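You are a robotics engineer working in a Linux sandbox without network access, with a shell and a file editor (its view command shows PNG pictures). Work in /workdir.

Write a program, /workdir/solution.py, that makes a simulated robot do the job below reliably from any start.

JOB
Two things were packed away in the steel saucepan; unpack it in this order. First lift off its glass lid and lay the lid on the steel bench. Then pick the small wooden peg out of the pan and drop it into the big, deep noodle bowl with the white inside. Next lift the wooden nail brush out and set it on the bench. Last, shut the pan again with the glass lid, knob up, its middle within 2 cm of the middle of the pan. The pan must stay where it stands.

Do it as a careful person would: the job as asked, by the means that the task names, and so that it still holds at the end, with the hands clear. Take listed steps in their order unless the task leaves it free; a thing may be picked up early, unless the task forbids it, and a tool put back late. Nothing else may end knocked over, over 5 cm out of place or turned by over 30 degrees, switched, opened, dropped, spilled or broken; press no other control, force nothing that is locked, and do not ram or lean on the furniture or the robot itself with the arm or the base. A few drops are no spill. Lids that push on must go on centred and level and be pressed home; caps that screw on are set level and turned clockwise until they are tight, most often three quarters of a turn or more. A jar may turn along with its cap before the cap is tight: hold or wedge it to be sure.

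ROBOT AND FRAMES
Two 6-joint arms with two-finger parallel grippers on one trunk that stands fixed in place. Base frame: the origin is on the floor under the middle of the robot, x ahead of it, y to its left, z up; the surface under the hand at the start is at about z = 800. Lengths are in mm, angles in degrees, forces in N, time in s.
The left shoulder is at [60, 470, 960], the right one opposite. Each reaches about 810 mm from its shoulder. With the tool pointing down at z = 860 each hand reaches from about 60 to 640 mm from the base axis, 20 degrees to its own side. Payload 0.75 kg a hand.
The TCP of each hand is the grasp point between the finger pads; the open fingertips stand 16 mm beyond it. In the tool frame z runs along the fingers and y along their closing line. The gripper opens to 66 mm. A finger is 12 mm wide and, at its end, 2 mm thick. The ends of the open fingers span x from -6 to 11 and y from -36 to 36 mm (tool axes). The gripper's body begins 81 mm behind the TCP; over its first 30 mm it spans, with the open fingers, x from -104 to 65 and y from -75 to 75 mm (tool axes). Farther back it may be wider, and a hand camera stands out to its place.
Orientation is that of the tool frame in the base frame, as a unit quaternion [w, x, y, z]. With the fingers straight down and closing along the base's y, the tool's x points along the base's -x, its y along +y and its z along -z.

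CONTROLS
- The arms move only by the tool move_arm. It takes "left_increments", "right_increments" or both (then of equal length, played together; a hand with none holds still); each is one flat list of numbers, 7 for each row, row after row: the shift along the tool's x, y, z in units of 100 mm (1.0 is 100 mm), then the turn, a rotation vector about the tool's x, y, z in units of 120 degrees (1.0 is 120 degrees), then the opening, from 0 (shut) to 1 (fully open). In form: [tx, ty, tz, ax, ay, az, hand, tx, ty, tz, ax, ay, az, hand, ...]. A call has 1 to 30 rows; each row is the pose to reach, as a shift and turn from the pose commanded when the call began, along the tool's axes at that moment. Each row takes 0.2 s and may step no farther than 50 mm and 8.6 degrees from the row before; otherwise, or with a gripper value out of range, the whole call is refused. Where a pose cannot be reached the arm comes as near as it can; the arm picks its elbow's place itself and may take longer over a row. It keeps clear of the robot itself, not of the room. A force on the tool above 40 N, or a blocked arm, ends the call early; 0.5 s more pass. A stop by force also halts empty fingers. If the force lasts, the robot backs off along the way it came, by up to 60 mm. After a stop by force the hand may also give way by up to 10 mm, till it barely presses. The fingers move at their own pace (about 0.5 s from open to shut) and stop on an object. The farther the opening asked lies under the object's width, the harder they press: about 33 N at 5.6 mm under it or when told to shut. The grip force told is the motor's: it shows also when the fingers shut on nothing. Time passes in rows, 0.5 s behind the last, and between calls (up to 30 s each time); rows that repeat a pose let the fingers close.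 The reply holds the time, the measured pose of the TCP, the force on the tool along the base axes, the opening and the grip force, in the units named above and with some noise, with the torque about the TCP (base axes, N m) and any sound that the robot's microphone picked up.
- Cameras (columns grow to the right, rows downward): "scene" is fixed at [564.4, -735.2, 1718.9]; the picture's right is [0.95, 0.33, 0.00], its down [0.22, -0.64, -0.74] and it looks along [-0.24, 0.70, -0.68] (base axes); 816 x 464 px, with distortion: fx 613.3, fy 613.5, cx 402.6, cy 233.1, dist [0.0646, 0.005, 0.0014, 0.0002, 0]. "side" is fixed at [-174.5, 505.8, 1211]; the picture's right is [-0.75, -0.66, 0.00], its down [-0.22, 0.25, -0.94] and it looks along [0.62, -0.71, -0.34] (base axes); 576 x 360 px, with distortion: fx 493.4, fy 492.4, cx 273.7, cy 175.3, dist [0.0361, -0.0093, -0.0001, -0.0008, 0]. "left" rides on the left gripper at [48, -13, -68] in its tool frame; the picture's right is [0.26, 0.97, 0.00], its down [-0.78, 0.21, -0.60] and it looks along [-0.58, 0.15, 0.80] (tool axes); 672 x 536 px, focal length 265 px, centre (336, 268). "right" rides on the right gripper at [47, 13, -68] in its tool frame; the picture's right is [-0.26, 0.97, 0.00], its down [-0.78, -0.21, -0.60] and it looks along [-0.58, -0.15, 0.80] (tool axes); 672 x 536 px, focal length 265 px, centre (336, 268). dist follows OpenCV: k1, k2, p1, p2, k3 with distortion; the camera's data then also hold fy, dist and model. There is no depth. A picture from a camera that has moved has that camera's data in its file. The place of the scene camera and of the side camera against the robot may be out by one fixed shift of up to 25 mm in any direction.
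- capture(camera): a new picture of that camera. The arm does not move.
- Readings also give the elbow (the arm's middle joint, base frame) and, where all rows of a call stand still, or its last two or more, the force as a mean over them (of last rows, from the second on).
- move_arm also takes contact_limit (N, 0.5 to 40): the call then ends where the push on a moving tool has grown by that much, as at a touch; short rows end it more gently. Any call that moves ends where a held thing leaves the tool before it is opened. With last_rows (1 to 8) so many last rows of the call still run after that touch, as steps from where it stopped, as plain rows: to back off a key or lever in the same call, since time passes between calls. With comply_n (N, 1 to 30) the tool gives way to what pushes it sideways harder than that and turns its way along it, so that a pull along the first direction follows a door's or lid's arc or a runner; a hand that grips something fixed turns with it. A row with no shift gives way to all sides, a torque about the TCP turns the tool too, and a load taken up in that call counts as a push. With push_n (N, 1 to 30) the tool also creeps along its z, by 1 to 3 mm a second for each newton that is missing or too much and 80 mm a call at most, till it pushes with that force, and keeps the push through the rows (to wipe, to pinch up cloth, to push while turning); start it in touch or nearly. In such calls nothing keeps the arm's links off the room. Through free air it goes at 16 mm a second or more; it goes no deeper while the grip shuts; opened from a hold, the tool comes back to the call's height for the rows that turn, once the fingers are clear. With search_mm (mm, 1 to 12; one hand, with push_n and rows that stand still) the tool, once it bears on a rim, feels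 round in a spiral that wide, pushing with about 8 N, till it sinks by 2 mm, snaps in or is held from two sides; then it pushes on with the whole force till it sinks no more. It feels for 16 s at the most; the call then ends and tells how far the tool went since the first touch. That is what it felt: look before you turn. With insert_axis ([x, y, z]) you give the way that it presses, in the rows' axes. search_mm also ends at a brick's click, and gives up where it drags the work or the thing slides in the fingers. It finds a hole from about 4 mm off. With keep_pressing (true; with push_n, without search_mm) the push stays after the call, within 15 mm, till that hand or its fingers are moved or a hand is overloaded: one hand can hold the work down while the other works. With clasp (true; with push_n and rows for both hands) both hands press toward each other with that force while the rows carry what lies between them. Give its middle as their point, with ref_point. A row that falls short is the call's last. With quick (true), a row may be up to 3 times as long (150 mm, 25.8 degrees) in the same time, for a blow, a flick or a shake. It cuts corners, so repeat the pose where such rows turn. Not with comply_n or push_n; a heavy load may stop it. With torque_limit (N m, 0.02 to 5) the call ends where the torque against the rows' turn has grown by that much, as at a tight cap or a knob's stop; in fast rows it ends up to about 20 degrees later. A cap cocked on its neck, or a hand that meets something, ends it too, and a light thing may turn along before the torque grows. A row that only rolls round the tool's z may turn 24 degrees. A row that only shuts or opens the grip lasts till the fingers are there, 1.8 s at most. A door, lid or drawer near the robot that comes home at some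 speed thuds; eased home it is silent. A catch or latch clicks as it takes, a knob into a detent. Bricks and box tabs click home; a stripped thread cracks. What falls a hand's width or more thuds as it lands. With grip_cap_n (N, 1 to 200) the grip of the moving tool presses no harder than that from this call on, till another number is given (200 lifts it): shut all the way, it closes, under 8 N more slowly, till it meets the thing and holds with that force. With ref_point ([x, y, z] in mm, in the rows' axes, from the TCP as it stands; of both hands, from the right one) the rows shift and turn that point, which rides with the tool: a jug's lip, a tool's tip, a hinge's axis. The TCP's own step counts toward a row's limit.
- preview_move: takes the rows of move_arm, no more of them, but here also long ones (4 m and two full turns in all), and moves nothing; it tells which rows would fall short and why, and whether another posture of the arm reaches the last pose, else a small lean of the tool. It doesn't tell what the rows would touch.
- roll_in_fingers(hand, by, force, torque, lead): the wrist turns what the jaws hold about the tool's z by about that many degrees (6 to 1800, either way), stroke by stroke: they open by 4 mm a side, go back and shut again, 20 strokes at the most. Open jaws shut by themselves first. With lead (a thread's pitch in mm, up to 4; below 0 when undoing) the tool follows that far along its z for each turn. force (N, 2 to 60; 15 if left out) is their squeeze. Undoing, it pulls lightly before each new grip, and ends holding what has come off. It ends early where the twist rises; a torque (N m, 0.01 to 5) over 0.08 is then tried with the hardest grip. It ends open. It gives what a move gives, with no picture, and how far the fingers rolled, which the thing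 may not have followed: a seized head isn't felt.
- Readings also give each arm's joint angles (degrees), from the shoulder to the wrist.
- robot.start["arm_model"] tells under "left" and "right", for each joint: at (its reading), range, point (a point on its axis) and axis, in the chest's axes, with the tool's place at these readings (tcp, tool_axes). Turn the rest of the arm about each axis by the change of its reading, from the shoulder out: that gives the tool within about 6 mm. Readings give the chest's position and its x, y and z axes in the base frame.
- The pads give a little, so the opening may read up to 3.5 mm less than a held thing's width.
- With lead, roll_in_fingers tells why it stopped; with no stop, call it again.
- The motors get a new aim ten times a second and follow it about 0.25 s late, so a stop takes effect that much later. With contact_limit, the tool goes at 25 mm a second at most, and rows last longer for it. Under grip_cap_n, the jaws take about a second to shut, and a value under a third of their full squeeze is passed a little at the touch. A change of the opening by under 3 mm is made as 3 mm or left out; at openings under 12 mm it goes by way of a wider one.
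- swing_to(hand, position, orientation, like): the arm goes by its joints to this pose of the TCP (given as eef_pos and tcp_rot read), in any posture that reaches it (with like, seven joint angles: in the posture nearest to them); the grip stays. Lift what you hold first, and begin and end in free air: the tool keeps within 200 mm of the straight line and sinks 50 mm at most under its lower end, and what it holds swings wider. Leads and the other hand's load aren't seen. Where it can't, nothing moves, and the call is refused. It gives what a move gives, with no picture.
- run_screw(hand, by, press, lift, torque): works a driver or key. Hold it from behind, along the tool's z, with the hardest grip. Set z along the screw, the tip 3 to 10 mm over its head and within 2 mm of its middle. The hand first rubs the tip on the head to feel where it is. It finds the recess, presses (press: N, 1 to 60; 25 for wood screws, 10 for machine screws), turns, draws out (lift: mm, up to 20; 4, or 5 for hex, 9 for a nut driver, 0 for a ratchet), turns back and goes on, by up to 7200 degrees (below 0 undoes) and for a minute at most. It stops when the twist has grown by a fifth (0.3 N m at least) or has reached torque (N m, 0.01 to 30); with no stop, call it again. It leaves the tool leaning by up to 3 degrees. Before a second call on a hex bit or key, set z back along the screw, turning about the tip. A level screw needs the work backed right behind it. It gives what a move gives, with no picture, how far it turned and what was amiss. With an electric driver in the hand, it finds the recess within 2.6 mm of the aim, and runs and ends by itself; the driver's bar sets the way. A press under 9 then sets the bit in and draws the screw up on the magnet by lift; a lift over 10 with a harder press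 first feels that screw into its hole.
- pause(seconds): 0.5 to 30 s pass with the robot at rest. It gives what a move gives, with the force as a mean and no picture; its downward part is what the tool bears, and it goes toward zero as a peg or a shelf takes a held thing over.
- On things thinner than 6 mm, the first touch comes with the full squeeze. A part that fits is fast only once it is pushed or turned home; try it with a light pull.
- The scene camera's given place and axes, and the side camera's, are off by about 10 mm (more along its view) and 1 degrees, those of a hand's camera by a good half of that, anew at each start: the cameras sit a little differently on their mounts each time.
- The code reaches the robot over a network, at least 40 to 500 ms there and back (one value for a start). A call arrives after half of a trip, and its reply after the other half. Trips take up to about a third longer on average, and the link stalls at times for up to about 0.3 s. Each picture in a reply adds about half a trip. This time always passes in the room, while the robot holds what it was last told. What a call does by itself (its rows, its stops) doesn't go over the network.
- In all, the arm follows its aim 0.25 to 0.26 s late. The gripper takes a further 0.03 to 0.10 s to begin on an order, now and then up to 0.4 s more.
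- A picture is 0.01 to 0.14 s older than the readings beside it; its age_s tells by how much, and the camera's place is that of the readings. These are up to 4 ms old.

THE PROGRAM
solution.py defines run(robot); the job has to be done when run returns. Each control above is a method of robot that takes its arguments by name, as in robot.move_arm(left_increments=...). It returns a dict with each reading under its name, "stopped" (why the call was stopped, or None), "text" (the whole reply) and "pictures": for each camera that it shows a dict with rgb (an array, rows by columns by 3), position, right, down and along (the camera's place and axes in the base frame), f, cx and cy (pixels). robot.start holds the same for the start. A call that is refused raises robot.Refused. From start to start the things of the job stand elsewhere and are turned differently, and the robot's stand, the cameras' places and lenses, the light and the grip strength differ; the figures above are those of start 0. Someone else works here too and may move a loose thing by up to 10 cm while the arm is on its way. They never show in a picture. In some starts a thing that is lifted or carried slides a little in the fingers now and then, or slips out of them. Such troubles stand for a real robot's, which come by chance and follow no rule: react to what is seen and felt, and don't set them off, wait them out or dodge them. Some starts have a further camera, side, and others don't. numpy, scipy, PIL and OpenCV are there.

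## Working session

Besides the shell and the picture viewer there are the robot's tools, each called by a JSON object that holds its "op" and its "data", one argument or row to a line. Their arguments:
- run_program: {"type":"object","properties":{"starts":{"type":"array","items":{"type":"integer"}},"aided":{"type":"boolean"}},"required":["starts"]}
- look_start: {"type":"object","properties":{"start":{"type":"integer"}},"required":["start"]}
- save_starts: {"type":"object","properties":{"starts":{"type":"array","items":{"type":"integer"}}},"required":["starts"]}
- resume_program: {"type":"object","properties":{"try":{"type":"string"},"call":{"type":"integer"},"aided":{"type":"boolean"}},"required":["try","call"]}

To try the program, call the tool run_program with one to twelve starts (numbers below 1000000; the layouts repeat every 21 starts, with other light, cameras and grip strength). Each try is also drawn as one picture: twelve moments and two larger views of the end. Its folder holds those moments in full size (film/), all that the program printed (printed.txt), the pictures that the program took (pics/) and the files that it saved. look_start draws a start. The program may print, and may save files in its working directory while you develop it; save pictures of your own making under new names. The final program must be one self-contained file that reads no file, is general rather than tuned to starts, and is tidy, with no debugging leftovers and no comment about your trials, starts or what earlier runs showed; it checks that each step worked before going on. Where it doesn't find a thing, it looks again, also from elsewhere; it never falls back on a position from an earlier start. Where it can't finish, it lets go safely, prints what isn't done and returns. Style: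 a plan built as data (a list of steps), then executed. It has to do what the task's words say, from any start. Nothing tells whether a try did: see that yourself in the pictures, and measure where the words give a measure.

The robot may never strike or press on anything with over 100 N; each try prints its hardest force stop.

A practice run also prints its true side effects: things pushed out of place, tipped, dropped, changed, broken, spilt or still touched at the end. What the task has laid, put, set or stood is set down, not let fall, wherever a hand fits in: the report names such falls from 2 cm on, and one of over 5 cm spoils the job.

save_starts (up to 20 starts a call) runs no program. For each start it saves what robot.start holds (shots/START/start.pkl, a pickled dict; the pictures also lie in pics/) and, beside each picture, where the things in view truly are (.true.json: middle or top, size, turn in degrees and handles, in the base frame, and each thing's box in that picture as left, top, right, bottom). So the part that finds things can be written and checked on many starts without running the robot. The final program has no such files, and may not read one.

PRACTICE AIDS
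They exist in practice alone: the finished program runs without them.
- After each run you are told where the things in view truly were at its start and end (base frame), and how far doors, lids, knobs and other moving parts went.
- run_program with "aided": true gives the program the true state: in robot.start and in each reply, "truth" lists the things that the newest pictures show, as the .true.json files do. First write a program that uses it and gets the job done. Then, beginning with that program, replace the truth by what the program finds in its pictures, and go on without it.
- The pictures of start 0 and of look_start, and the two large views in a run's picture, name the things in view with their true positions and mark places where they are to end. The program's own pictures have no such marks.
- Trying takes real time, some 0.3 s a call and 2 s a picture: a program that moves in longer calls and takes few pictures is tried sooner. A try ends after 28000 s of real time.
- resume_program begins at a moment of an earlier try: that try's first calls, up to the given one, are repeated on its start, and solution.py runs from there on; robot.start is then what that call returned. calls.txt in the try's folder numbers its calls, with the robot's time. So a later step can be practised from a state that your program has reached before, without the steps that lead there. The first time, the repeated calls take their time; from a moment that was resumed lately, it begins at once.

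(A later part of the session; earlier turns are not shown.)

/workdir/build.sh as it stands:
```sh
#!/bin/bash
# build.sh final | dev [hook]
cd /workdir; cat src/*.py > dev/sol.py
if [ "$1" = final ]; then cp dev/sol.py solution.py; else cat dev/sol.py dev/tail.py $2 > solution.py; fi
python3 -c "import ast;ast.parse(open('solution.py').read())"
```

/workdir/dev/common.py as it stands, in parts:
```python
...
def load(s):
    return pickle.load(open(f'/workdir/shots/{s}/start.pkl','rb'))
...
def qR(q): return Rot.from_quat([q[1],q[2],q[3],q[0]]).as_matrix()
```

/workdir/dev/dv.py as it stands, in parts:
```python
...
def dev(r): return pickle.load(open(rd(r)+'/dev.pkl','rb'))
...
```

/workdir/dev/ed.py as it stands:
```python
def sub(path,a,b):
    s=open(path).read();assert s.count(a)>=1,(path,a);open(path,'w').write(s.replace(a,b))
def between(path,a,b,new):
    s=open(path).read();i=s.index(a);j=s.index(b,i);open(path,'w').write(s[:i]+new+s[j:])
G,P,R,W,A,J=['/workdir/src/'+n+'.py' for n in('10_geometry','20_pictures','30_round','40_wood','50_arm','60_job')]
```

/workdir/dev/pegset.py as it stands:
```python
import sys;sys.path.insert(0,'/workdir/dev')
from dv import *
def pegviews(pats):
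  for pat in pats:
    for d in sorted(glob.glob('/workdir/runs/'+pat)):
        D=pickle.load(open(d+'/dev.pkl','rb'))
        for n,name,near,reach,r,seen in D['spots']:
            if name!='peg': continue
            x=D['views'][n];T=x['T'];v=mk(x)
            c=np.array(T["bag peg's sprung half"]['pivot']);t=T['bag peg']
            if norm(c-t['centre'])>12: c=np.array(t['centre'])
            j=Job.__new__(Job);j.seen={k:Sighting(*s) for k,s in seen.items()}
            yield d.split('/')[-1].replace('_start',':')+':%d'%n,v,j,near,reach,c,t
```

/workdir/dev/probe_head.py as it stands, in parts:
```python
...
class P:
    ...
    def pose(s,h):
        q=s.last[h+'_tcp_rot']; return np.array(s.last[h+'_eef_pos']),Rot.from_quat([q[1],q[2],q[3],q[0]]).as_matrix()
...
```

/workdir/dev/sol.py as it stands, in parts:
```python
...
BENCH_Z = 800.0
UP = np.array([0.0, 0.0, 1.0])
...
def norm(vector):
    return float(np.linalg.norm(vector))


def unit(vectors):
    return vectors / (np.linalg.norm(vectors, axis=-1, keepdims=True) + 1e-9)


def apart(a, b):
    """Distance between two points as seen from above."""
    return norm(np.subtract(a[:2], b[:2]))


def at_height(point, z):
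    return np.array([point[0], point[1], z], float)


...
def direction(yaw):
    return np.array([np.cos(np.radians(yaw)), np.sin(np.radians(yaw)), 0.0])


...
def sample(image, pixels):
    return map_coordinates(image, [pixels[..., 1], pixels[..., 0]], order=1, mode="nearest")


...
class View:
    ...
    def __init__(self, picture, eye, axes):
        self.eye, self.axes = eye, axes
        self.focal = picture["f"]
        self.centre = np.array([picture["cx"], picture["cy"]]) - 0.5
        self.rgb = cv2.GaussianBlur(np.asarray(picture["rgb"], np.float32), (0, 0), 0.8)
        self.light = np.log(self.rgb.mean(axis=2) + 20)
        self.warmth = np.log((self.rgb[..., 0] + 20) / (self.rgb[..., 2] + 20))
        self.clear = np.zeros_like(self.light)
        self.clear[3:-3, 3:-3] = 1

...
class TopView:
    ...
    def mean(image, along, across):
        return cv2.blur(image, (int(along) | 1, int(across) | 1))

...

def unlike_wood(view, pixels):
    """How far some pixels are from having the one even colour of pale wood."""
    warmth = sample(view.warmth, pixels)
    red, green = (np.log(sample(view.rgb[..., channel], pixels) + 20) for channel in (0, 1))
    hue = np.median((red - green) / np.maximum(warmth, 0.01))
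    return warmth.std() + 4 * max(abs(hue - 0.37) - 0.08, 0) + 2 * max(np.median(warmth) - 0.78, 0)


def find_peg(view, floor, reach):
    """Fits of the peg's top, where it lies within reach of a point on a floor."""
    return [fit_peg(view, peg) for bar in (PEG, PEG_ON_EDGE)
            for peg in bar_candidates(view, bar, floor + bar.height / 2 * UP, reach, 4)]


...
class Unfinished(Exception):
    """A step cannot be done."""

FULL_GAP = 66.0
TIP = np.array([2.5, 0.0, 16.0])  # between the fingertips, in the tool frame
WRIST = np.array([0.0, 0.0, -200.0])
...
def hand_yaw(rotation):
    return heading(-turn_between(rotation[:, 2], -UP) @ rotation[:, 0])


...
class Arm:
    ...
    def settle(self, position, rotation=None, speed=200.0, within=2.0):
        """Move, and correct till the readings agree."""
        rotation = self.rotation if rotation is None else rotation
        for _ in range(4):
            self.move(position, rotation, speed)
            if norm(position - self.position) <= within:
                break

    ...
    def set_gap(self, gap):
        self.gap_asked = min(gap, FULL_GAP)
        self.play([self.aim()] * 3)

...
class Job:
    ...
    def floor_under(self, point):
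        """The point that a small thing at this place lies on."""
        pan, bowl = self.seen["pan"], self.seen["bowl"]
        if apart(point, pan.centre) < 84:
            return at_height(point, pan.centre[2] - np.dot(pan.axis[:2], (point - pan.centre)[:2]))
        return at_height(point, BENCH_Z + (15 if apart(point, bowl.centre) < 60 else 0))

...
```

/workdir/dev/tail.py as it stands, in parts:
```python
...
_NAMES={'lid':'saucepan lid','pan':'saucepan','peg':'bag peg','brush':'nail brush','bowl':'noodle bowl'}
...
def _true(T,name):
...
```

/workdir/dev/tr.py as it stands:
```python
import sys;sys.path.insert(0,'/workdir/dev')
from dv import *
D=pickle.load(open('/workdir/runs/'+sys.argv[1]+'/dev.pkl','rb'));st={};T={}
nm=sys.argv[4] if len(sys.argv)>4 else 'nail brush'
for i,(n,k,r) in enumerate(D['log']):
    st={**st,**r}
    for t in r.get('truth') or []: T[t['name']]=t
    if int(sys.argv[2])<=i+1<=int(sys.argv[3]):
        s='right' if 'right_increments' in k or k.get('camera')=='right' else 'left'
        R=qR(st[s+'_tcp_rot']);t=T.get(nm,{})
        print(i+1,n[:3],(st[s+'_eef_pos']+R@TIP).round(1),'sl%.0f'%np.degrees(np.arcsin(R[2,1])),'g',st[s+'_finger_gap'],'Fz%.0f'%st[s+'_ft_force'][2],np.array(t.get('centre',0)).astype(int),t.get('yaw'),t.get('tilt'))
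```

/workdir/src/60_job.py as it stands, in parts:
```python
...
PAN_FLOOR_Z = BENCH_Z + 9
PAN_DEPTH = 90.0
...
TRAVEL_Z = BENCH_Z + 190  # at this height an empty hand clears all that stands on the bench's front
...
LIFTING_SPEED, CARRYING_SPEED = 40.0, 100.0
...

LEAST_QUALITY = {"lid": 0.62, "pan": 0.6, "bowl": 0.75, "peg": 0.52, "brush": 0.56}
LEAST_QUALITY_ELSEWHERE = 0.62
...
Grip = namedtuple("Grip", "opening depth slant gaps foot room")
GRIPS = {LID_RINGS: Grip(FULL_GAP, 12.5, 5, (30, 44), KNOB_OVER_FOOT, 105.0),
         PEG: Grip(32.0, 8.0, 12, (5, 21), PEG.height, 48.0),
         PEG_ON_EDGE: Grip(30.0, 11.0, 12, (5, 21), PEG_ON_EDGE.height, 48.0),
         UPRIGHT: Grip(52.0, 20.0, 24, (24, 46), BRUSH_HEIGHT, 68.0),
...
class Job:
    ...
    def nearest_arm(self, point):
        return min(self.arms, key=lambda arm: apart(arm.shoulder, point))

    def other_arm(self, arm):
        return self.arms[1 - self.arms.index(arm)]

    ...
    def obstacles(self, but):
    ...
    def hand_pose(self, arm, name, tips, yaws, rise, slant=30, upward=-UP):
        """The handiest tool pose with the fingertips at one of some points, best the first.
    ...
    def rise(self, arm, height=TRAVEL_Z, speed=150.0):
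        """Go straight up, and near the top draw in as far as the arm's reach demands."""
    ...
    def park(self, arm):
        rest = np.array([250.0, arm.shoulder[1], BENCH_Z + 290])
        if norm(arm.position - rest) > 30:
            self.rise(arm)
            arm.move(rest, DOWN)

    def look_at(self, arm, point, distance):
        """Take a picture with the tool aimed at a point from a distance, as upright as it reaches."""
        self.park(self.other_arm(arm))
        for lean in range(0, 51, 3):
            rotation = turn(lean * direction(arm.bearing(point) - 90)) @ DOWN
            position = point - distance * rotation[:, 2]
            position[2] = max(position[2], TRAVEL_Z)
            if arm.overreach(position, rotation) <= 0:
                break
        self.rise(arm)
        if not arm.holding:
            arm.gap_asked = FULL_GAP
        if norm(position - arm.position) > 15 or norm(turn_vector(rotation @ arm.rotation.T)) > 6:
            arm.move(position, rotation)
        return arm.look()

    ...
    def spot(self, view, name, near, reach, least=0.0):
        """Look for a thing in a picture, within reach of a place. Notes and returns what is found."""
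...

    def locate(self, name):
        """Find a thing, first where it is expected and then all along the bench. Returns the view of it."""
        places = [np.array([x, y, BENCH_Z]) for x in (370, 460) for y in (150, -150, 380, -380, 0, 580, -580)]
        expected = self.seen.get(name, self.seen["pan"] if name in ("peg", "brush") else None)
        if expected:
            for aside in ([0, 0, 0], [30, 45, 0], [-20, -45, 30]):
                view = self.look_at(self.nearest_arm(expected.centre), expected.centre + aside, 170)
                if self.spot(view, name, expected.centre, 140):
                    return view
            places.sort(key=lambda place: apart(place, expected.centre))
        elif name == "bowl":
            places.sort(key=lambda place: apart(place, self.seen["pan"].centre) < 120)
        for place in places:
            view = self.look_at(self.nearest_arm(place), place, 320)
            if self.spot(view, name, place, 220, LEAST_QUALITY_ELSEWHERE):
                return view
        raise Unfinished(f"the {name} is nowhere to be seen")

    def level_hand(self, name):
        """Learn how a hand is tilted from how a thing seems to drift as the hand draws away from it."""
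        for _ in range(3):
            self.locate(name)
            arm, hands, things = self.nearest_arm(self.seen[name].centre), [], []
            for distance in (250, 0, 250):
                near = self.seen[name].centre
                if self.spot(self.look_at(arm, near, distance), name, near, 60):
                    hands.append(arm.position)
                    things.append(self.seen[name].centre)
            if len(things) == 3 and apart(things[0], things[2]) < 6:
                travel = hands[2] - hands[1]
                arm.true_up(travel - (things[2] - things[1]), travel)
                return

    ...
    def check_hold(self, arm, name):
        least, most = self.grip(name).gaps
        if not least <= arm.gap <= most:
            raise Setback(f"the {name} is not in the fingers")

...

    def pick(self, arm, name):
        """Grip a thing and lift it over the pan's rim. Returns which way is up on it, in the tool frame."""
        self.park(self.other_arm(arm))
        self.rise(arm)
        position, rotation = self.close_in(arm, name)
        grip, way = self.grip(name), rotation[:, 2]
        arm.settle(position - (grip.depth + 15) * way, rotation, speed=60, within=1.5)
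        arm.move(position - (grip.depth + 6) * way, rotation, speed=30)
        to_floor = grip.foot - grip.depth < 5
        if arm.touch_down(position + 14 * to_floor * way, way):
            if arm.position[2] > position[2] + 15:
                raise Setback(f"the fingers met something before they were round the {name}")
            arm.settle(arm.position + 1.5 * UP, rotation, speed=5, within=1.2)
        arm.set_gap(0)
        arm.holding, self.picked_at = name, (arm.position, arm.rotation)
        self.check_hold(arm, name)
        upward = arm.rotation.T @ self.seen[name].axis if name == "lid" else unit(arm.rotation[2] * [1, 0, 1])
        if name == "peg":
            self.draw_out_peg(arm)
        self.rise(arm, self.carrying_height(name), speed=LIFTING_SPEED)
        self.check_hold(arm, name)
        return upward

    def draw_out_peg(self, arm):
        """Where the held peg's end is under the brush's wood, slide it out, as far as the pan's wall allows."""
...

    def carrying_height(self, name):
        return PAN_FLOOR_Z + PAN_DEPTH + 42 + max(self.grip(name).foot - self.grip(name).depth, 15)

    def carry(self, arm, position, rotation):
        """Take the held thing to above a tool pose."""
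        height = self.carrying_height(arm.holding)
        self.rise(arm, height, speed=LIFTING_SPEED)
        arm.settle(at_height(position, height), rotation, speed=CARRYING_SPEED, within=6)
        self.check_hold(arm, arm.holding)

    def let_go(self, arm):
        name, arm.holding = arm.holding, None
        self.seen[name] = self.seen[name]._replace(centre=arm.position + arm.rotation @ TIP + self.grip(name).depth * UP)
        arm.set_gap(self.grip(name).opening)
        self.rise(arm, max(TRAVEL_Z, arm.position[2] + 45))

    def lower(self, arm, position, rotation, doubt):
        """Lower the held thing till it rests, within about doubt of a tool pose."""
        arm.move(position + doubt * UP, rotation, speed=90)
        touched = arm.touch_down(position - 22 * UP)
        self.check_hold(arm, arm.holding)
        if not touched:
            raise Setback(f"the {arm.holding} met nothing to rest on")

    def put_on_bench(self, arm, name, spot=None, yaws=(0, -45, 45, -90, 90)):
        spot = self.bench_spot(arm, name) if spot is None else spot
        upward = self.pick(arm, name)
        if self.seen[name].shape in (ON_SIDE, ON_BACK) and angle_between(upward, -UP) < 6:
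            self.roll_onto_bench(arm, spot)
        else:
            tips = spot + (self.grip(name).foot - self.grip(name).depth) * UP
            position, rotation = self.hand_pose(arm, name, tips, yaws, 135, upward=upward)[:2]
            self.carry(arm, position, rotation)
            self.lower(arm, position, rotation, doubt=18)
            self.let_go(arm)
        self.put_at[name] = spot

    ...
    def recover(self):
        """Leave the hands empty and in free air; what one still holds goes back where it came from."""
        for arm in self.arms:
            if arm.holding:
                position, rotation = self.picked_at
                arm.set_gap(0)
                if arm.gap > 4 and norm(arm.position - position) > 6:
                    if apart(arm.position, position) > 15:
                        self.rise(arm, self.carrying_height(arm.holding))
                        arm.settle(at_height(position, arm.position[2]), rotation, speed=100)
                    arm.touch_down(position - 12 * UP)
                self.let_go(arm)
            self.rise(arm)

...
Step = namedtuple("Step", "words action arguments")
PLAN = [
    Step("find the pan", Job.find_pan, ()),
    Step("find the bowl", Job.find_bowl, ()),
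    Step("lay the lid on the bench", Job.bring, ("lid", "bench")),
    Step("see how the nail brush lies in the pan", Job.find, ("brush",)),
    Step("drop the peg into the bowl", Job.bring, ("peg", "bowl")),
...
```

View /workdir/v/a.png

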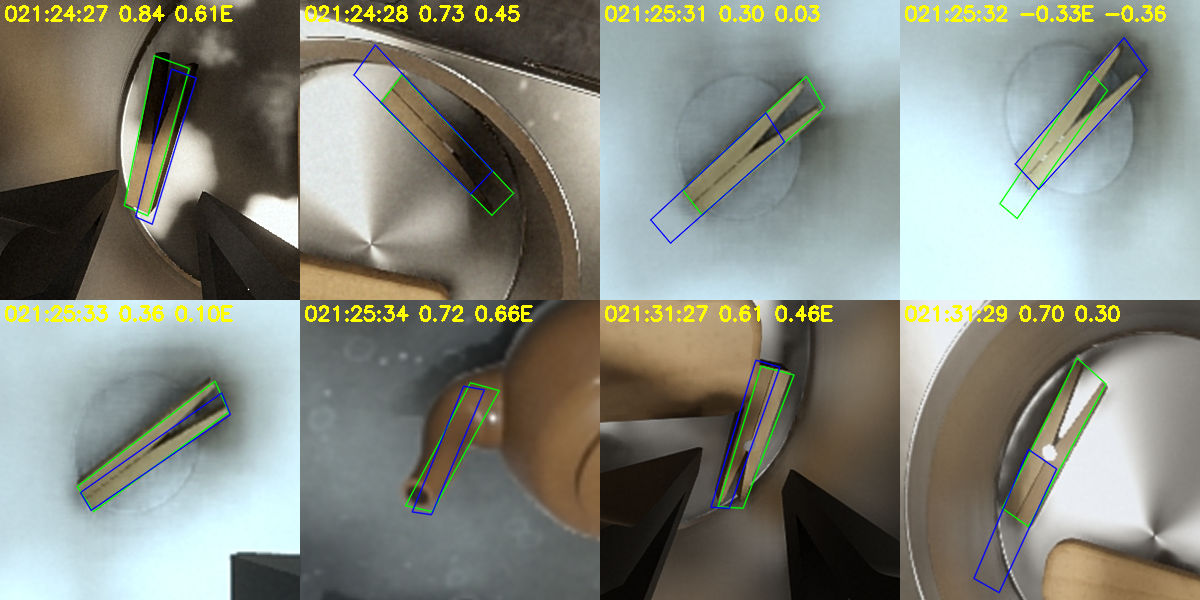

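```bash
cd /workdir && cat > /tmp/t.py <<'E'
import sys;sys.path.insert(0,'/workdir/dev')
from pegset import *
import sol
F=[]
def uw(view,px):
    L=np.log(view.rgb+20);ch=np.dstack([L[...,0]-L[...,1],L[...,0]-L[...,2]])
    grey=np.median(ch[view.clear>0][::20],axis=0)
    F.append([np.median(sample(ch[...,0],px)),np.median(sample(ch[...,1],px)),*grey]);return sample(view.warmth,px).std()
sol.unlike_wood=uw
rows=[]
for name,v,j,near,reach,c,t in pegviews(sys.argv[2:]):
    F.clear()
    for k,f in zip(find_peg(v,j.floor_under(near),reach),F):
        if k.quality>.42: rows.append(dict(name=name,q=k.quality,f=np.array(f),p=k.centre,n=norm(np.cross(unit(k.centre-5*UP-v.eye),c-v.eye)),bowl=apart(c,j.seen['bowl'].centre)<60))
pickle.dump(rows,open(sys.argv[1],'wb'))
E
head -5 dev/dv.py; (OMP_NUM_THREADS=1 python3 /tmp/t.py /tmp/r1.pkl '021*' & OMP_NUM_THREADS=1 python3 /tmp/t.py /tmp/r2.pkl '020*' '01[1-7]*'; wait); cat dev/h_res.py
```

```text
import sys;sys.path.insert(0,'/workdir/dev')
from common import *
import sol
from sol import *
np.set_printoptions(precision=2, suppress=True, linewidth=200)

def _hook(spy,wrapm):
    def exp(job):
        arm=job.arms[0];arm.tilt=np.array(_TILT);arm.true_up(UP,UP)
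        job.seen['pan']=Sighting(np.array([329,100,809.]),unit(np.array([-.058,0,1])),1,PAN_RINGS)
        job.seen['bowl']=Sighting(np.array([325,-195,885.]),UP,1,BOWL_RINGS)
        job.seen['lid']=Sighting(np.array([368,373,853.]),UP,1,LID_RINGS)
        job.seen['brush']=Sighting(np.array([377,596,834.]),direction(0),1,UPRIGHT)
        job.spots['brush']=np.array([330,550,800.])
        return True
    PLAN[:]=[Step('x',exp,()),PLAN[5]]
_TILT=[1.87,0.38,0.63]
```

```bash
cd /workdir && cat > /tmp/u.py <<'E'
import pickle,numpy as np,collections
import matplotlib;matplotlib.use('Agg');import matplotlib.pyplot as plt
R=pickle.load(open('/tmp/r1.pkl','rb'))+pickle.load(open('/tmp/r2.pkl','rb'));V=collections.defaultdict(list)
for r in R: V[r['name']].append(r)
T=[max((r for r in v if r['n']<20),key=lambda r:r['q'],default=None) for v in V.values()];T=[t for t in T if t]
X=[r for r in R if r['n']>45 and r['q']>.5]
fig,ax=plt.subplots(1,2,figsize=(11,5))
for S,c in((X,'r'),([t for t in T if not t['bowl']],'g'),([t for t in T if t['bowl']],'b')):
    f=np.array([r['f'] for r in S]);s=[(r['q']-.4)*60 for r in S]
    ax[0].scatter(f[:,1],f[:,0],s,c,alpha=.5);ax[1].scatter(f[:,1]-f[:,3],f[:,0]-f[:,2],s,c,alpha=.5)
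for a in ax:a.grid()
plt.tight_layout();plt.savefig('/workdir/v/a.png',dpi=90)
print(sorted((round(t['q'],2),t['name']) for t in T)[:8])
E
python3 /tmp/u.py
```

```text
Traceback (most recent call last):
  File "/tmp/u.py", line 2, in <module>
    import matplotlib;matplotlib.use('Agg');import matplotlib.pyplot as plt
    ^^^^^^^^^^^^^^^^^
ModuleNotFoundError: No module named 'matplotlib'
```

View /workdir/v/a.png

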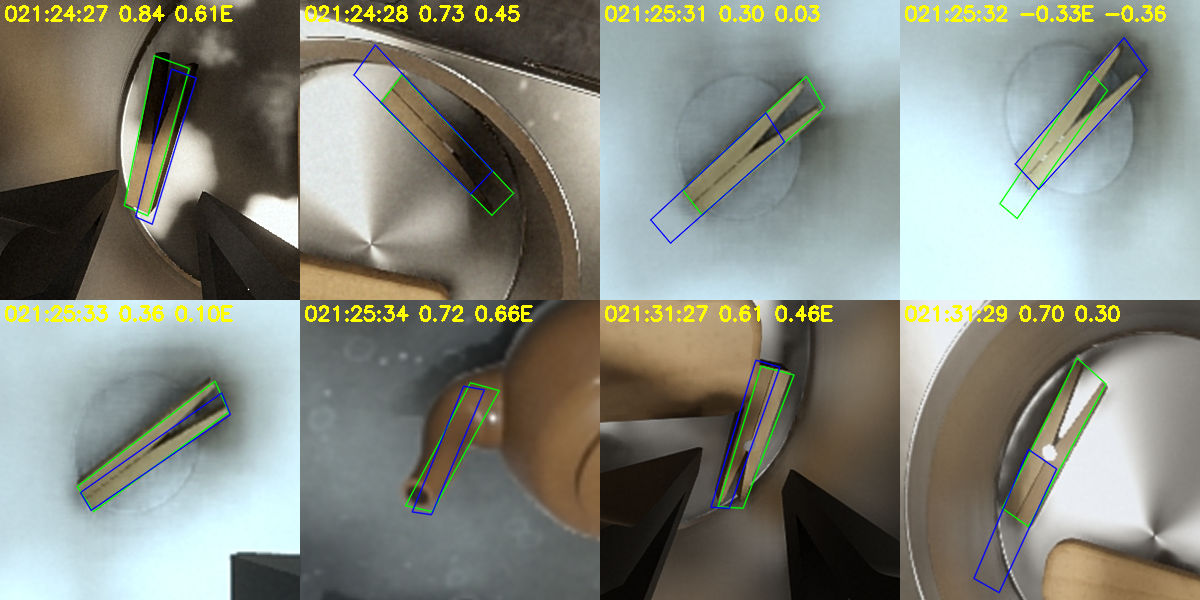

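```bash
cd /workdir && cat > /tmp/u.py <<'E'
import pickle,numpy as np,collections,cv2
R=pickle.load(open('/tmp/r1.pkl','rb'))+pickle.load(open('/tmp/r2.pkl','rb'));V=collections.defaultdict(list)
for r in R: V[r['name']].append(r)
T=[max((r for r in v if r['n']<20),key=lambda r:r['q'],default=None) for v in V.values()];T=[t for t in T if t]
X=[r for r in R if r['n']>45 and r['q']>.5]
im=np.full((2,380,560,3),255,np.uint8)
P=lambda x,y:(int(50+x*400),int(330-y*500))
for a in im:
    for k in np.arange(0,1.3,.2): cv2.line(a,P(k,-.1),P(k,.7),(200,)*3);cv2.line(a,P(-.1,k/2),P(1.3,k/2),(200,)*3)
for S,c in((X,(0,0,255)),([t for t in T if not t['bowl']],(0,160,0)),([t for t in T if t['bowl']],(255,0,0))):
    for r in S:
        f=r['f'];s=max(1,int((r['q']-.45)*14));cv2.circle(im[0],P(f[1],f[0]),s,c);cv2.circle(im[1],P(f[1]-f[3],f[0]-f[2]),s,c)
cv2.imwrite('/workdir/v/a.png',np.hstack(im))
print(sorted((round(float(t['q']),2),t['name']) for t in T)[:8])
E
python3 /tmp/u.py
```

```text
[(0.46, '021:31:28'), (0.46, '021:31:43'), (0.47, '021:31:44'), (0.52, '021:28:26'), (0.53, '020:23:35'), (0.54, '021:26:28'), (0.55, '021:31:34'), (0.57, '021:31:38')]
```

View /workdir/v/a.png

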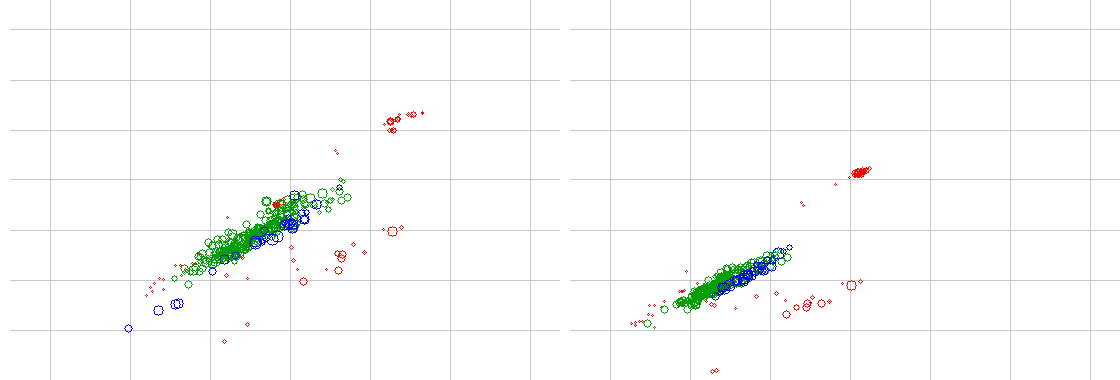

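```bash
cd /workdir && cat > /tmp/g.py <<'E'
import sys;sys.path.insert(0,'/workdir/dev')
from dv import *
out=[]
for d in sorted(glob.glob('/workdir/runs/01[467]*')+glob.glob('/workdir/runs/02*')):
    D=pickle.load(open(d+'/dev.pkl','rb'));last=None;pg={}
    for i,(n,k,r) in enumerate(D['log']):
        T={t['name']:t for t in r.get('truth') or []}
        if n!='move_arm' or 'bag peg' not in T: continue
        s='left' if 'left_increments' in k else 'right';g=r[s+'_finger_gap'];c=np.array(T['bag peg']['centre'])
        if pg.get(s,0)>25 and 5<g<20 and last is not None: out.append(round(float((c-last)@qR(r[s+'_tcp_rot'])[:,1]),1))
        pg[s]=g;last=c
print(sorted(out))
E
python3 /tmp/g.py; python3 dev/tr.py 021_start23 150 168 "bag peg" | cut -c1-170
```

```text
[-6.1, -3.2, -3.1, -3.0, -2.9, -2.8, -2.3, -2.0, -2.0, -2.0, -2.0, -1.9, -1.3, -1.0, -1.0, -1.0, -1.0, -1.0, -1.0, -1.0, -1.0, -1.0, -0.9, -0.8, -0.0, -0.0, 0.0, 0.0, -0.0, -0.0, 0.0, 0.0, 0.0, -0.0, -0.0, -0.0, 0.0, -0.0, 0.0, 0.0, 0.0, 0.1, 0.9, 1.0, 1.1, 1.8, 1.9, 2.0, 2.1, 3.0, 4.2]
150 cap [ 276.4  145.4 1148. ] sl-4 g 66.0 Fz-12 [287 138 819] -8.0 89
151 mov [295.1 150.6 966.2] sl-0 g 30.0 Fz6 [287 138 819] -8.0 89
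152 mov [296.7 148.8 939. ] sl0 g 30.0 Fz6 [287 138 819] -8.0 89
153 mov [297.  148.7 934.6] sl-0 g 30.0 Fz5 [287 138 819] -8.0 89
154 cap [297.  148.7 934.6] sl-0 g 30.0 Fz5 [287 138 819] -8.0 89
155 mov [290.6 144.4 842.6] sl-0 g 30.0 Fz6 [287 138 819] -8.0 89
156 cap [290.6 144.4 842.6] sl-0 g 30.0 Fz6 [287 138 819] -8.0 89
157 mov [285.2 146.2 828.9] sl-1 g 29.8 Fz7 [287 138 818] 11.0 90
158 mov [286.6 146.2 822.8] sl-1 g 29.8 Fz8 [286 137 818] 13.0 90
159 mov [286.2 146.4 820.4] sl-1 g 29.8 Fz8 [285 137 818] 11.0 90
160 mov [285.6 146.6 816.9] sl-2 g 29.8 Fz6 [284 136 818] 11.0 90
161 mov [285.4 146.5 814.6] sl-2 g 29.8 Fz7 [283 136 818] 11.0 90
162 mov [285.  146.4 811.7] sl-2 g 29.8 Fz6 [283 136 818] 11.0 90
163 mov [284.7 146.3 808.4] sl-2 g 29.8 Fz7 [282 136 818] 11.0 90
164 mov [285.  146.1 807.6] sl-2 g 29.8 Fz12 [282 136 818] 11.0 90
165 mov [285.  146.  807.6] sl-2 g 29.8 Fz18 [282 136 818] 10.0 90
166 mov [284.4 146.7 807.6] sl-2 g 30.0 Fz-1 [282 136 818] 10.0 90
167 mov [282.4 146.8 807.7] sl-2 g 29.8 Fz-2 [281 135 818] 8.0 90
168 mov [284.3 144.7 807.7] sl-1 g 30.0 Fz-2 [281 135 818] 9.0 90
```

```bash
cd /workdir && python3 - <<'E'
import sys;sys.path.insert(0,'dev')
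from ed import *
sub(P,'''        self.rgb = cv2.GaussianBlur(np.asarray(picture["rgb"], np.float32), (0, 0), 0.8)
        self.light = np.log(self.rgb.mean(axis=2) + 20)
        self.warmth = np.log((self.rgb[..., 0] + 20) / (self.rgb[..., 2] + 20))
''','''        rgb = cv2.GaussianBlur(np.asarray(picture["rgb"], np.float32), (0, 0), 0.8) + 20
        self.light = np.log(rgb.mean(axis=2))
        tints = (np.log(rgb[..., 0] / rgb[..., channel]) for channel in (1, 2))
        self.redness, self.warmth = (tint - np.median(tint) for tint in tints)  # against the steel all around
''')
between(W,'def unlike_wood','def find_peg','''def unlike_wood(view, pixels):
    """How far some pixels are from having the one even colour of pale wood."""
    warmth = sample(view.warmth, pixels)
    off_hue = abs(np.median(sample(view.redness, pixels) - 0.34 * warmth))
    return warmth.std() + 4 * max(off_hue - 0.025, 0) + 2 * max(np.median(warmth) - 0.5, 0)


''')
sub(J,'"peg": 0.52','"peg": 0.5')
sub(J,'Grip(32.0, 8.0','Grip(28.0, 8.0');sub(J,'Grip(30.0, 11.0','Grip(26.0, 11.0')
between(J,'    def locate(self, name):','    def level_hand','''    def look_closely(self, name, place):
        """Look for a thing near a place, if need be from several sides. Returns the view of it, if any."""
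        for aside in ([0, 0, 0], [30, 45, 0], [-20, -45, 30]):
            view = self.look_at(self.nearest_arm(place), place + aside, 170)
            if self.spot(view, name, place, 140):
                return view
        return None

    def locate(self, name):
        """Find a thing, first where it is expected and then all along the bench. Returns the view of it."""
        places = [np.array([x, y, BENCH_Z]) for x in (370, 460) for y in (150, -150, 380, -380, 0, 580, -580)]
        expected = self.seen.get(name, self.seen["pan"] if name in ("peg", "brush") else None)
        view = expected and self.look_closely(name, expected.centre)
        if expected:
            places.sort(key=lambda place: apart(place, expected.centre))
        elif name == "bowl":
            places.sort(key=lambda place: apart(place, self.seen["pan"].centre) < 120)
        while not view:
            if not places:
                raise Unfinished(f"the {name} is nowhere to be seen")
            place = places.pop(0)
            glimpse = self.spot(self.look_at(self.nearest_arm(place), place, 320), name, place, 220, LEAST_QUALITY_ELSEWHERE)
            view = glimpse and self.look_closely(name, glimpse.centre)
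        return view

''')
between(J,'    def pick(self, arm, name):','        self.park(self.other_arm(arm))\n        self.rise(arm)\n        position, rotation = self.close_in','''    def pick(self, arm, name):
        """Grip a thing. Returns which way is up on it, in the tool frame."""
''')
sub(J,'''            arm.settle(arm.position + 1.5 * UP, rotation, speed=5, within=1.2)
''','''            if abs(rotation[2, 1]) < 0.12:  # slanted fingers come off the floor by themselves as they shut
                arm.settle(arm.position + 1.5 * UP, rotation, speed=5, within=1.2)
''')
sub(J,'''            self.draw_out_peg(arm)
        self.rise(arm, self.carrying_height(name), speed=LIFTING_SPEED)
        self.check_hold(arm, name)
''','''            self.draw_out_peg(arm)
''')
between(J,'    def carrying_height','    def lower(','''    def carry(self, arm, position, rotation):
        """Lift the held thing over the rims, or less for a short way on the bench, and take it to above a tool pose."""
        grip, vessels = self.grip(arm.holding), (self.seen["pan"], self.seen["bowl"])
        low = apart(arm.position, position) < 130 and all(apart(arm.position, vessel.centre) > 170 for vessel in vessels)
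        height = (BENCH_Z + 50 if low else PAN_FLOOR_Z + PAN_DEPTH + 42) + max(grip.foot - grip.depth, 15)
        self.rise(arm, height, speed=LIFTING_SPEED)
        self.check_hold(arm, arm.holding)
        arm.settle(at_height(position, height), rotation, speed=CARRYING_SPEED, within=6)
        self.check_hold(arm, arm.holding)

    def let_go(self, arm):
        name, arm.holding = arm.holding, None
        self.seen[name] = self.seen[name]._replace(centre=arm.position + arm.rotation @ TIP + self.grip(name).depth * UP)
        if arm.gap > EMPTY_GAP:
            arm.set_gap(self.grip(name).opening)
        self.rise(arm, max(TRAVEL_Z, arm.position[2] + 45))

''')
sub(J,'''        self.pick(arm, name)
        if not self.spot''','''        self.pick(arm, name)
        self.rise(arm, speed=LIFTING_SPEED)
        self.check_hold(arm, name)
        if not self.spot''')
sub(J,'''                if arm.gap > 4 and norm(arm.position - position) > 6:
                    if apart(arm.position, position) > 15:
                        self.rise(arm, self.carrying_height(arm.holding))
''','''                if arm.gap > EMPTY_GAP and norm(arm.position - position) > 6:
                    if apart(arm.position, position) > 15:
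                        self.rise(arm)
''')
sub(A,'FULL_GAP = 66.0\n','FULL_GAP, EMPTY_GAP = 66.0, 4.0\n')
E
grep -n "\.rgb" src/* dev/dv.py dev/common.py; cat > dev/h_wall.py <<'E'

def _hook(spy,wrapm):
    rng=np.random.default_rng(int(abs(np.sum(spy.start['left_eef_pos'])*10+np.sum(spy.start['left_ft_force'])*1000))+_SEED)
    def tr(n): t=spy.T[_NAMES[n]];return '%s y%.0f t%.0f'%((_true(spy.T,n)-_true(spy.T,'pan')).astype(int),t['yaw'],t['tilt'])
    def exp(job):
        arm=job.arms[0];name=_NAME
        for k in range(_N):
            try:
                job.recover();job.locate(name);p0=_true(spy.T,'pan');s=tr(name);n0=len(spy.log)-1;r=apart(_true(spy.T,name),p0)
                ok='FAIL'
                try:
                    up=job.pick(arm,name);sl=np.degrees(np.arcsin(arm.rotation[2,1]));job.rise(arm,950,speed=40);job.check_hold(arm,name);ok='ok sl%.0f'%sl
                finally: print('The #%d'%n0,s,'r%.0f'%r,ok,'g%.1f'%arm.gap,'pan %.0f'%apart(p0,_true(spy.T,'pan')))
                pan=job.seen['pan'].centre;best=None
                for i in range(200):
                    a=rng.uniform(0,360);tip=pan+rng.uniform(*_R)*direction(a)+_H*UP;y=a+90+rng.normal()*15
                    if name=='peg' and min(apart(tip+q*direction(y),o.top) for o in job.obstacles('peg') if o.radius==17 for q in(-36,-18,0,18,36))<28: continue
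                    if max(apart(tip+q*direction(y),pan) for q in(-_L,_L))>_M: continue
                    P=job.hand_pose(arm,name,tip,(y,y+180),110)
                    if P.room>5: best=P;break
                if best is None: best=job.hand_pose(arm,name,job.picked_at[0]+_H/2*UP,(hand_yaw(arm.rotation),),110)
                job.carry(arm,*best[:2]);arm.settle(*best[:2],speed=80);job.let_go(arm)
            except Setback as e: print('Trying',str(e)[:50])
        return True
    PLAN[:]=PLAN[:4 if _NAME=='peg' else 5]+[Step('x',exp,())]
E
(cat dev/h_wall.py; echo "_SEED=1;_NAME='peg';_N=9;_R=(52,66);_H=18;_L=36;_M=74") > /tmp/h.py; ./build.sh dev /tmp/h.py
```

```text
(no output)
```

{"op": "run_program", "data": {
  "starts": [25,31,24],
  "aided": true
}}

```text
start 25: the program ran to its end; ended at 452 s after 278 calls; force stops 0; side effects: none; picture: runs/022_start25/film.png
truly, at the start (base frame, mm): saucepan lid middle [323.0, 150.0, 920.0], turned 0.0 degrees; steel bench top [420.0, -50.0, 800.0], turned -90.0 degrees; bag peg middle [300.0, 154.0, 813.0], turned -90.0 degrees; noodle bowl middle [323.0, -146.0, 842.0], turned -156.0 degrees; nail brush middle [351.0, 150.0, 828.0], turned -90.0 degrees; saucepan middle [409.0, 150.0, 858.0], turned 0.0 degrees; bag peg's sprung half middle [305.0, 146.0, 813.0], turned to -0.0 degrees (shut 0.0, open 15.0); tumbler middle [550.0, 150.0, 846.0], turned -90.0 degrees; teapot lid middle [570.0, -58.0, 903.0], turned 80.0 degrees; handleless tea cup middle [535.0, 65.0, 839.0], turned -90.0 degrees; mug middle [550.0, 275.0, 847.0], turned -70.0 degrees; teapot middle [570.0, -60.0, 847.0], turned 80.0 degrees; toaster browning dial middle [647.0, 160.0, 838.0], turned to 100.0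 degrees (shut 0.0, open 250.0); toaster cancel button middle [650.0, 220.0, 838.0], slid to -0.0 (shut 0.0, open 2.0)
truly, at the end (base frame, mm): saucepan lid middle [370.0, 442.0, 829.0], turned 2.0 degrees; steel bench top [420.0, -50.0, 800.0], turned -90.0 degrees; bag peg middle [277.0, 121.0, 811.0], turned -150.0 degrees; noodle bowl middle [323.0, -146.0, 842.0], turned -156.0 degrees; nail brush middle [359.0, 148.0, 828.0], turned -85.0 degrees; saucepan middle [410.0, 150.0, 858.0], turned 1.0 degrees; slice of bread middle [379.0, -580.0, 813.0]; bread plate middle [380.0, -580.0, 808.0], turned -90.0 degrees; mug middle [550.0, 275.0, 847.0], turned -70.0 degrees; bag peg's sprung half middle [272.0, 113.0, 811.0], turned to -0.0 degrees (shut 0.0, open 15.0); mug middle [610.0, 390.0, 847.0], turned -120.0 degrees; microwave door middle [628.0, -654.0, 941.0], turned to 0.0 degrees (shut 0.0, open 100.0)
truly, parts that move: bag peg's sprung half turns from 0 (shut) to 15 (open) degrees: -0 at the start, -0 to -0 on the way, -0 at the end; toaster browning dial turns from 0 (shut) to 250 (open) degrees: 100 at the start, 100 to 100 on the way, 100 at the end; toaster cancel button slides from 0 (shut) to 2 (open) mm: -0 at the start, -0 to -0 on the way, -0 at the end; microwave door turns from 0 (shut) to 100 (open) degrees: 0 at the start, 0 to 0 on the way, 0 at the end; rice cooker heat dial turns from 210 (shut) to 0 (open) degrees: 210 at the start, 210 to 210 on the way, 210 at the end; top bench unit drawer slides from 0 (shut) to 605 (open) mm: 0 at the start, 0 to 0 on the way, 0 at the end; kettle switch turns from 0 (shut) to 14 (open) degrees: 0 at the start, 0 to 0 on the way, 0 at the end
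The #66 [-27   0   9] y-90 t3 r27 ok sl0 g14.1 pan 0
The #94 [-37 -44   8] y-121 t3 r58 ok sl-16 g14.4 pan 0
The #120 [-55  11   7] y-178 t3 r56 ok sl-11 g14.4 pan 0
The #146 [-22 -40  10] y-122 t3 r46 ok sl-8 g14.4 pan 1
The #174 [-26 -53   9] y-111 t3 r59 FAIL g0.0 pan 2
Trying the peg is not in the fingers
The #197 [-26 -57  10] y-114 t3 r63 ok sl-20 g14.4 pan 1
The #225 [-51 -29   8] y-149 t3 r59 FAIL g0.0 pan 1
Trying the peg is not in the fingers
The #244 [-55 -30   7] y-149 t3 r63 FAIL g27.5 pan 0
Trying the peg is no longer where it was
The #253 [-55 -30   7] y-149 t3 r63 FAIL g0.0 pan 1
Trying the peg is not in the fingers

start 31: the program ran to its end; ended at 345 s after 227 calls; force stops 1, the hardest at 40 N; side effects: none; picture: runs/022_start31/film.png
truly, at the start (base frame, mm): saucepan lid middle [323.0, 150.0, 920.0], turned 0.0 degrees; steel bench top [420.0, -50.0, 800.0], turned -90.0 degrees; bag peg middle [300.0, 154.0, 813.0], turned -90.0 degrees; noodle bowl middle [313.0, -244.0, 842.0], turned -10.0 degrees; nail brush middle [351.0, 150.0, 828.0], turned -90.0 degrees; saucepan middle [409.0, 150.0, 858.0], turned 0.0 degrees; bag peg's sprung half middle [305.0, 146.0, 813.0], turned to -0.0 degrees (shut 0.0, open 15.0); mug middle [550.0, 275.0, 847.0], turned -70.0 degrees; tumbler middle [550.0, 150.0, 846.0], turned -90.0 degrees; teapot lid middle [570.0, -58.0, 903.0], turned 80.0 degrees; handleless tea cup middle [535.0, 65.0, 839.0], turned -90.0 degrees; teapot middle [570.0, -60.0, 847.0], turned 80.0 degrees; toaster cancel button middle [650.0, 220.0, 838.0], slid to -0.0 (shut 0.0, open 2.0); toaster browning dial middle [647.0, 160.0, 838.0], turned to 100.0 degrees (shut 0.0, open 250.0);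 mug middle [610.0, 390.0, 847.0], turned -120.0 degrees; toaster lever middle [756.0, 190.0, 926.0], slid to -0.0 (shut 0.0, open 76.0)
truly, at the end (base frame, mm): saucepan lid middle [371.0, 418.0, 829.0], turned 2.0 degrees; steel bench top [420.0, -50.0, 800.0], turned -90.0 degrees; bag peg middle [275.0, 188.0, 811.0], turned -36.0 degrees; noodle bowl middle [313.0, -244.0, 842.0], turned -10.0 degrees; nail brush middle [350.0, 150.0, 828.0], turned -90.0 degrees; saucepan middle [410.0, 150.0, 858.0], turned 1.0 degrees; slice of bread middle [379.0, -580.0, 813.0]; bread plate middle [380.0, -580.0, 808.0], turned -90.0 degrees; bag peg's sprung half middle [285.0, 187.0, 812.0], turned to -0.0 degrees (shut 0.0, open 15.0); mug middle [550.0, 275.0, 847.0], turned -70.0 degrees
truly, parts that move: bag peg's sprung half turns from 0 (shut) to 15 (open) degrees: -0 at the start, -0 to -0 on the way, -0 at the end; toaster cancel button slides from 0 (shut) to 2 (open) mm: -0 at the start, -0 to -0 on the way, -0 at the end; toaster browning dial turns from 0 (shut) to 250 (open) degrees: 100 at the start, 100 to 100 on the way, 100 at the end; toaster lever slides from 0 (shut) to 76 (open) mm: -0 at the start, -0 to -0 on the way, -0 at the end; microwave door turns from 0 (shut) to 100 (open) degrees: 0 at the start, 0 to 0 on the way, 0 at the end; rice cooker heat dial turns from 210 (shut) to 0 (open) degrees: 210 at the start, 210 to 210 on the way, 210 at the end; kitchen scale tare button slides from 0 (shut) to 2 (open) mm: -0 at the start, -0 to -0 on the way, -0 at the end; kettle switch turns from 0 (shut) to 14 (open) degrees: 0 at the start, 0 to 0 on the way, 0 at the end
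The #68 [-27   0   9] y-90 t3 r27 ok sl-1 g14.3 pan 0
The #100 [-47  37   7] y-41 t3 r60 FAIL g4.0 pan 4
Trying stopped in row 1 (left hand): the force on the too
The #123 [-49  41   7] y-37 t4 r64 FAIL g27.8 pan 0
Trying the peg is no longer where it was
The #134 [-49  41   7] y-37 t4 r64 FAIL g27.8 pan 0
Trying the peg is no longer where it was
The #144 [-49  41   7] y-37 t4 r64 FAIL g0.0 pan 1
Trying the peg is not in the fingers
The #166 [-50  39   7] y-36 t4 r64 FAIL g27.8 pan 0
Trying the peg is no longer where it was
The #174 [-50  39   7] y-36 t4 r64 FAIL g0.0 pan 1
Trying the peg is not in the fingers
The #198 [-49  38   7] y-36 t4 r62 FAIL g0.0 pan 1
Trying the peg is not in the fingers
The #220 [-50  38   7] y-36 t3 r63 FAIL g27.8 pan 0
Trying the peg is no longer where it was

start 24: the program ran to its end; ended at 473 s after 249 calls; force stops 0; side effects: none; picture: runs/022_start24/film.png
truly, at the start (base frame, mm): saucepan lid middle [323.0, 150.0, 920.0], turned 0.0 degrees; steel bench top [420.0, -50.0, 800.0], turned -90.0 degrees; bag peg middle [300.0, 154.0, 813.0], turned -90.0 degrees; noodle bowl middle [360.0, -121.0, 842.0], turned 77.0 degrees; nail brush middle [351.0, 150.0, 828.0], turned -90.0 degrees; saucepan middle [409.0, 150.0, 858.0], turned 0.0 degrees; bag peg's sprung half middle [305.0, 146.0, 813.0], turned to -0.0 degrees (shut 0.0, open 15.0); teapot lid middle [570.0, -58.0, 903.0], turned 80.0 degrees; handleless tea cup middle [535.0, 65.0, 839.0], turned -90.0 degrees; teapot middle [570.0, -60.0, 847.0], turned 80.0 degrees; tumbler middle [550.0, 150.0, 846.0], turned -90.0 degrees; mug middle [550.0, 275.0, 847.0], turned -70.0 degrees
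truly, at the end (base frame, mm): saucepan lid middle [370.0, 436.0, 829.0], turned 1.0 degrees; steel bench top [420.0, -50.0, 800.0], turned -90.0 degrees; bag peg middle [276.0, 212.0, 812.0], turned -56.0 degrees; noodle bowl middle [360.0, -121.0, 842.0], turned 77.0 degrees; nail brush middle [343.0, 147.0, 827.0], turned -99.0 degrees; saucepan middle [396.0, 148.0, 856.0], turned -6.0 degrees; slice of bread middle [379.0, -580.0, 813.0]; bread plate middle [380.0, -580.0, 808.0], turned -90.0 degrees; bag peg's sprung half middle [284.0, 208.0, 812.0], turned to -0.0 degrees (shut 0.0, open 15.0); mug middle [550.0, 275.0, 847.0], turned -70.0 degrees; microwave door middle [628.0, -654.0, 941.0], turned to 0.0 degrees (shut 0.0, open 100.0)
truly, parts that move: bag peg's sprung half turns from 0 (shut) to 15 (open) degrees: -0 at the start, -0 to -0 on the way, -0 at the end; microwave door turns from 0 (shut) to 100 (open) degrees: 0 at the start, 0 to 0 on the way, 0 at the end; toaster browning dial turns from 0 (shut) to 250 (open) degrees: 100 at the start, 100 to 100 on the way, 100 at the end; toaster cancel button slides from 0 (shut) to 2 (open) mm: -0 at the start, -0 to -0 on the way, -0 at the end; rice cooker heat dial turns from 210 (shut) to 0 (open) degrees: 210 at the start, 210 to 210 on the way, 210 at the end; kettle switch turns from 0 (shut) to 14 (open) degrees: 0 at the start, 0 to 0 on the way, 0 at the end
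The #68 [-27   0   9] y-90 t3 r27 ok sl-0 g14.2 pan 0
The #91 [-59   3   7] y-177 t3 r59 ok sl-16 g14.2 pan 1
The #115 [-21  49  10] y102 t3 r53 ok sl11 g14.1 pan 0
The #141 [-40  49   8] y-51 t3 r64 FAIL g0.0 pan 2
Trying the peg is not in the fingers
The #161 [-40  49   8] y-51 t3 r64 FAIL g0.0 pan 8
Trying the peg is not in the fingers
The #184 [-40  49   7] y-52 t3 r64 FAIL g0.0 pan 3
Trying the peg is not in the fingers
The #203 [-38  50   7] y-53 t3 r64 FAIL g0.0 pan 1
Trying the peg is not in the fingers
The #223 [-37  51   7] y-55 t3 r63 FAIL g0.0 pan 2
Trying the peg is not in the fingers
The #242 [-37  53   8] y-56 t3 r66 FAIL g28.1 pan 0
Trying the peg is no longer where it was
```

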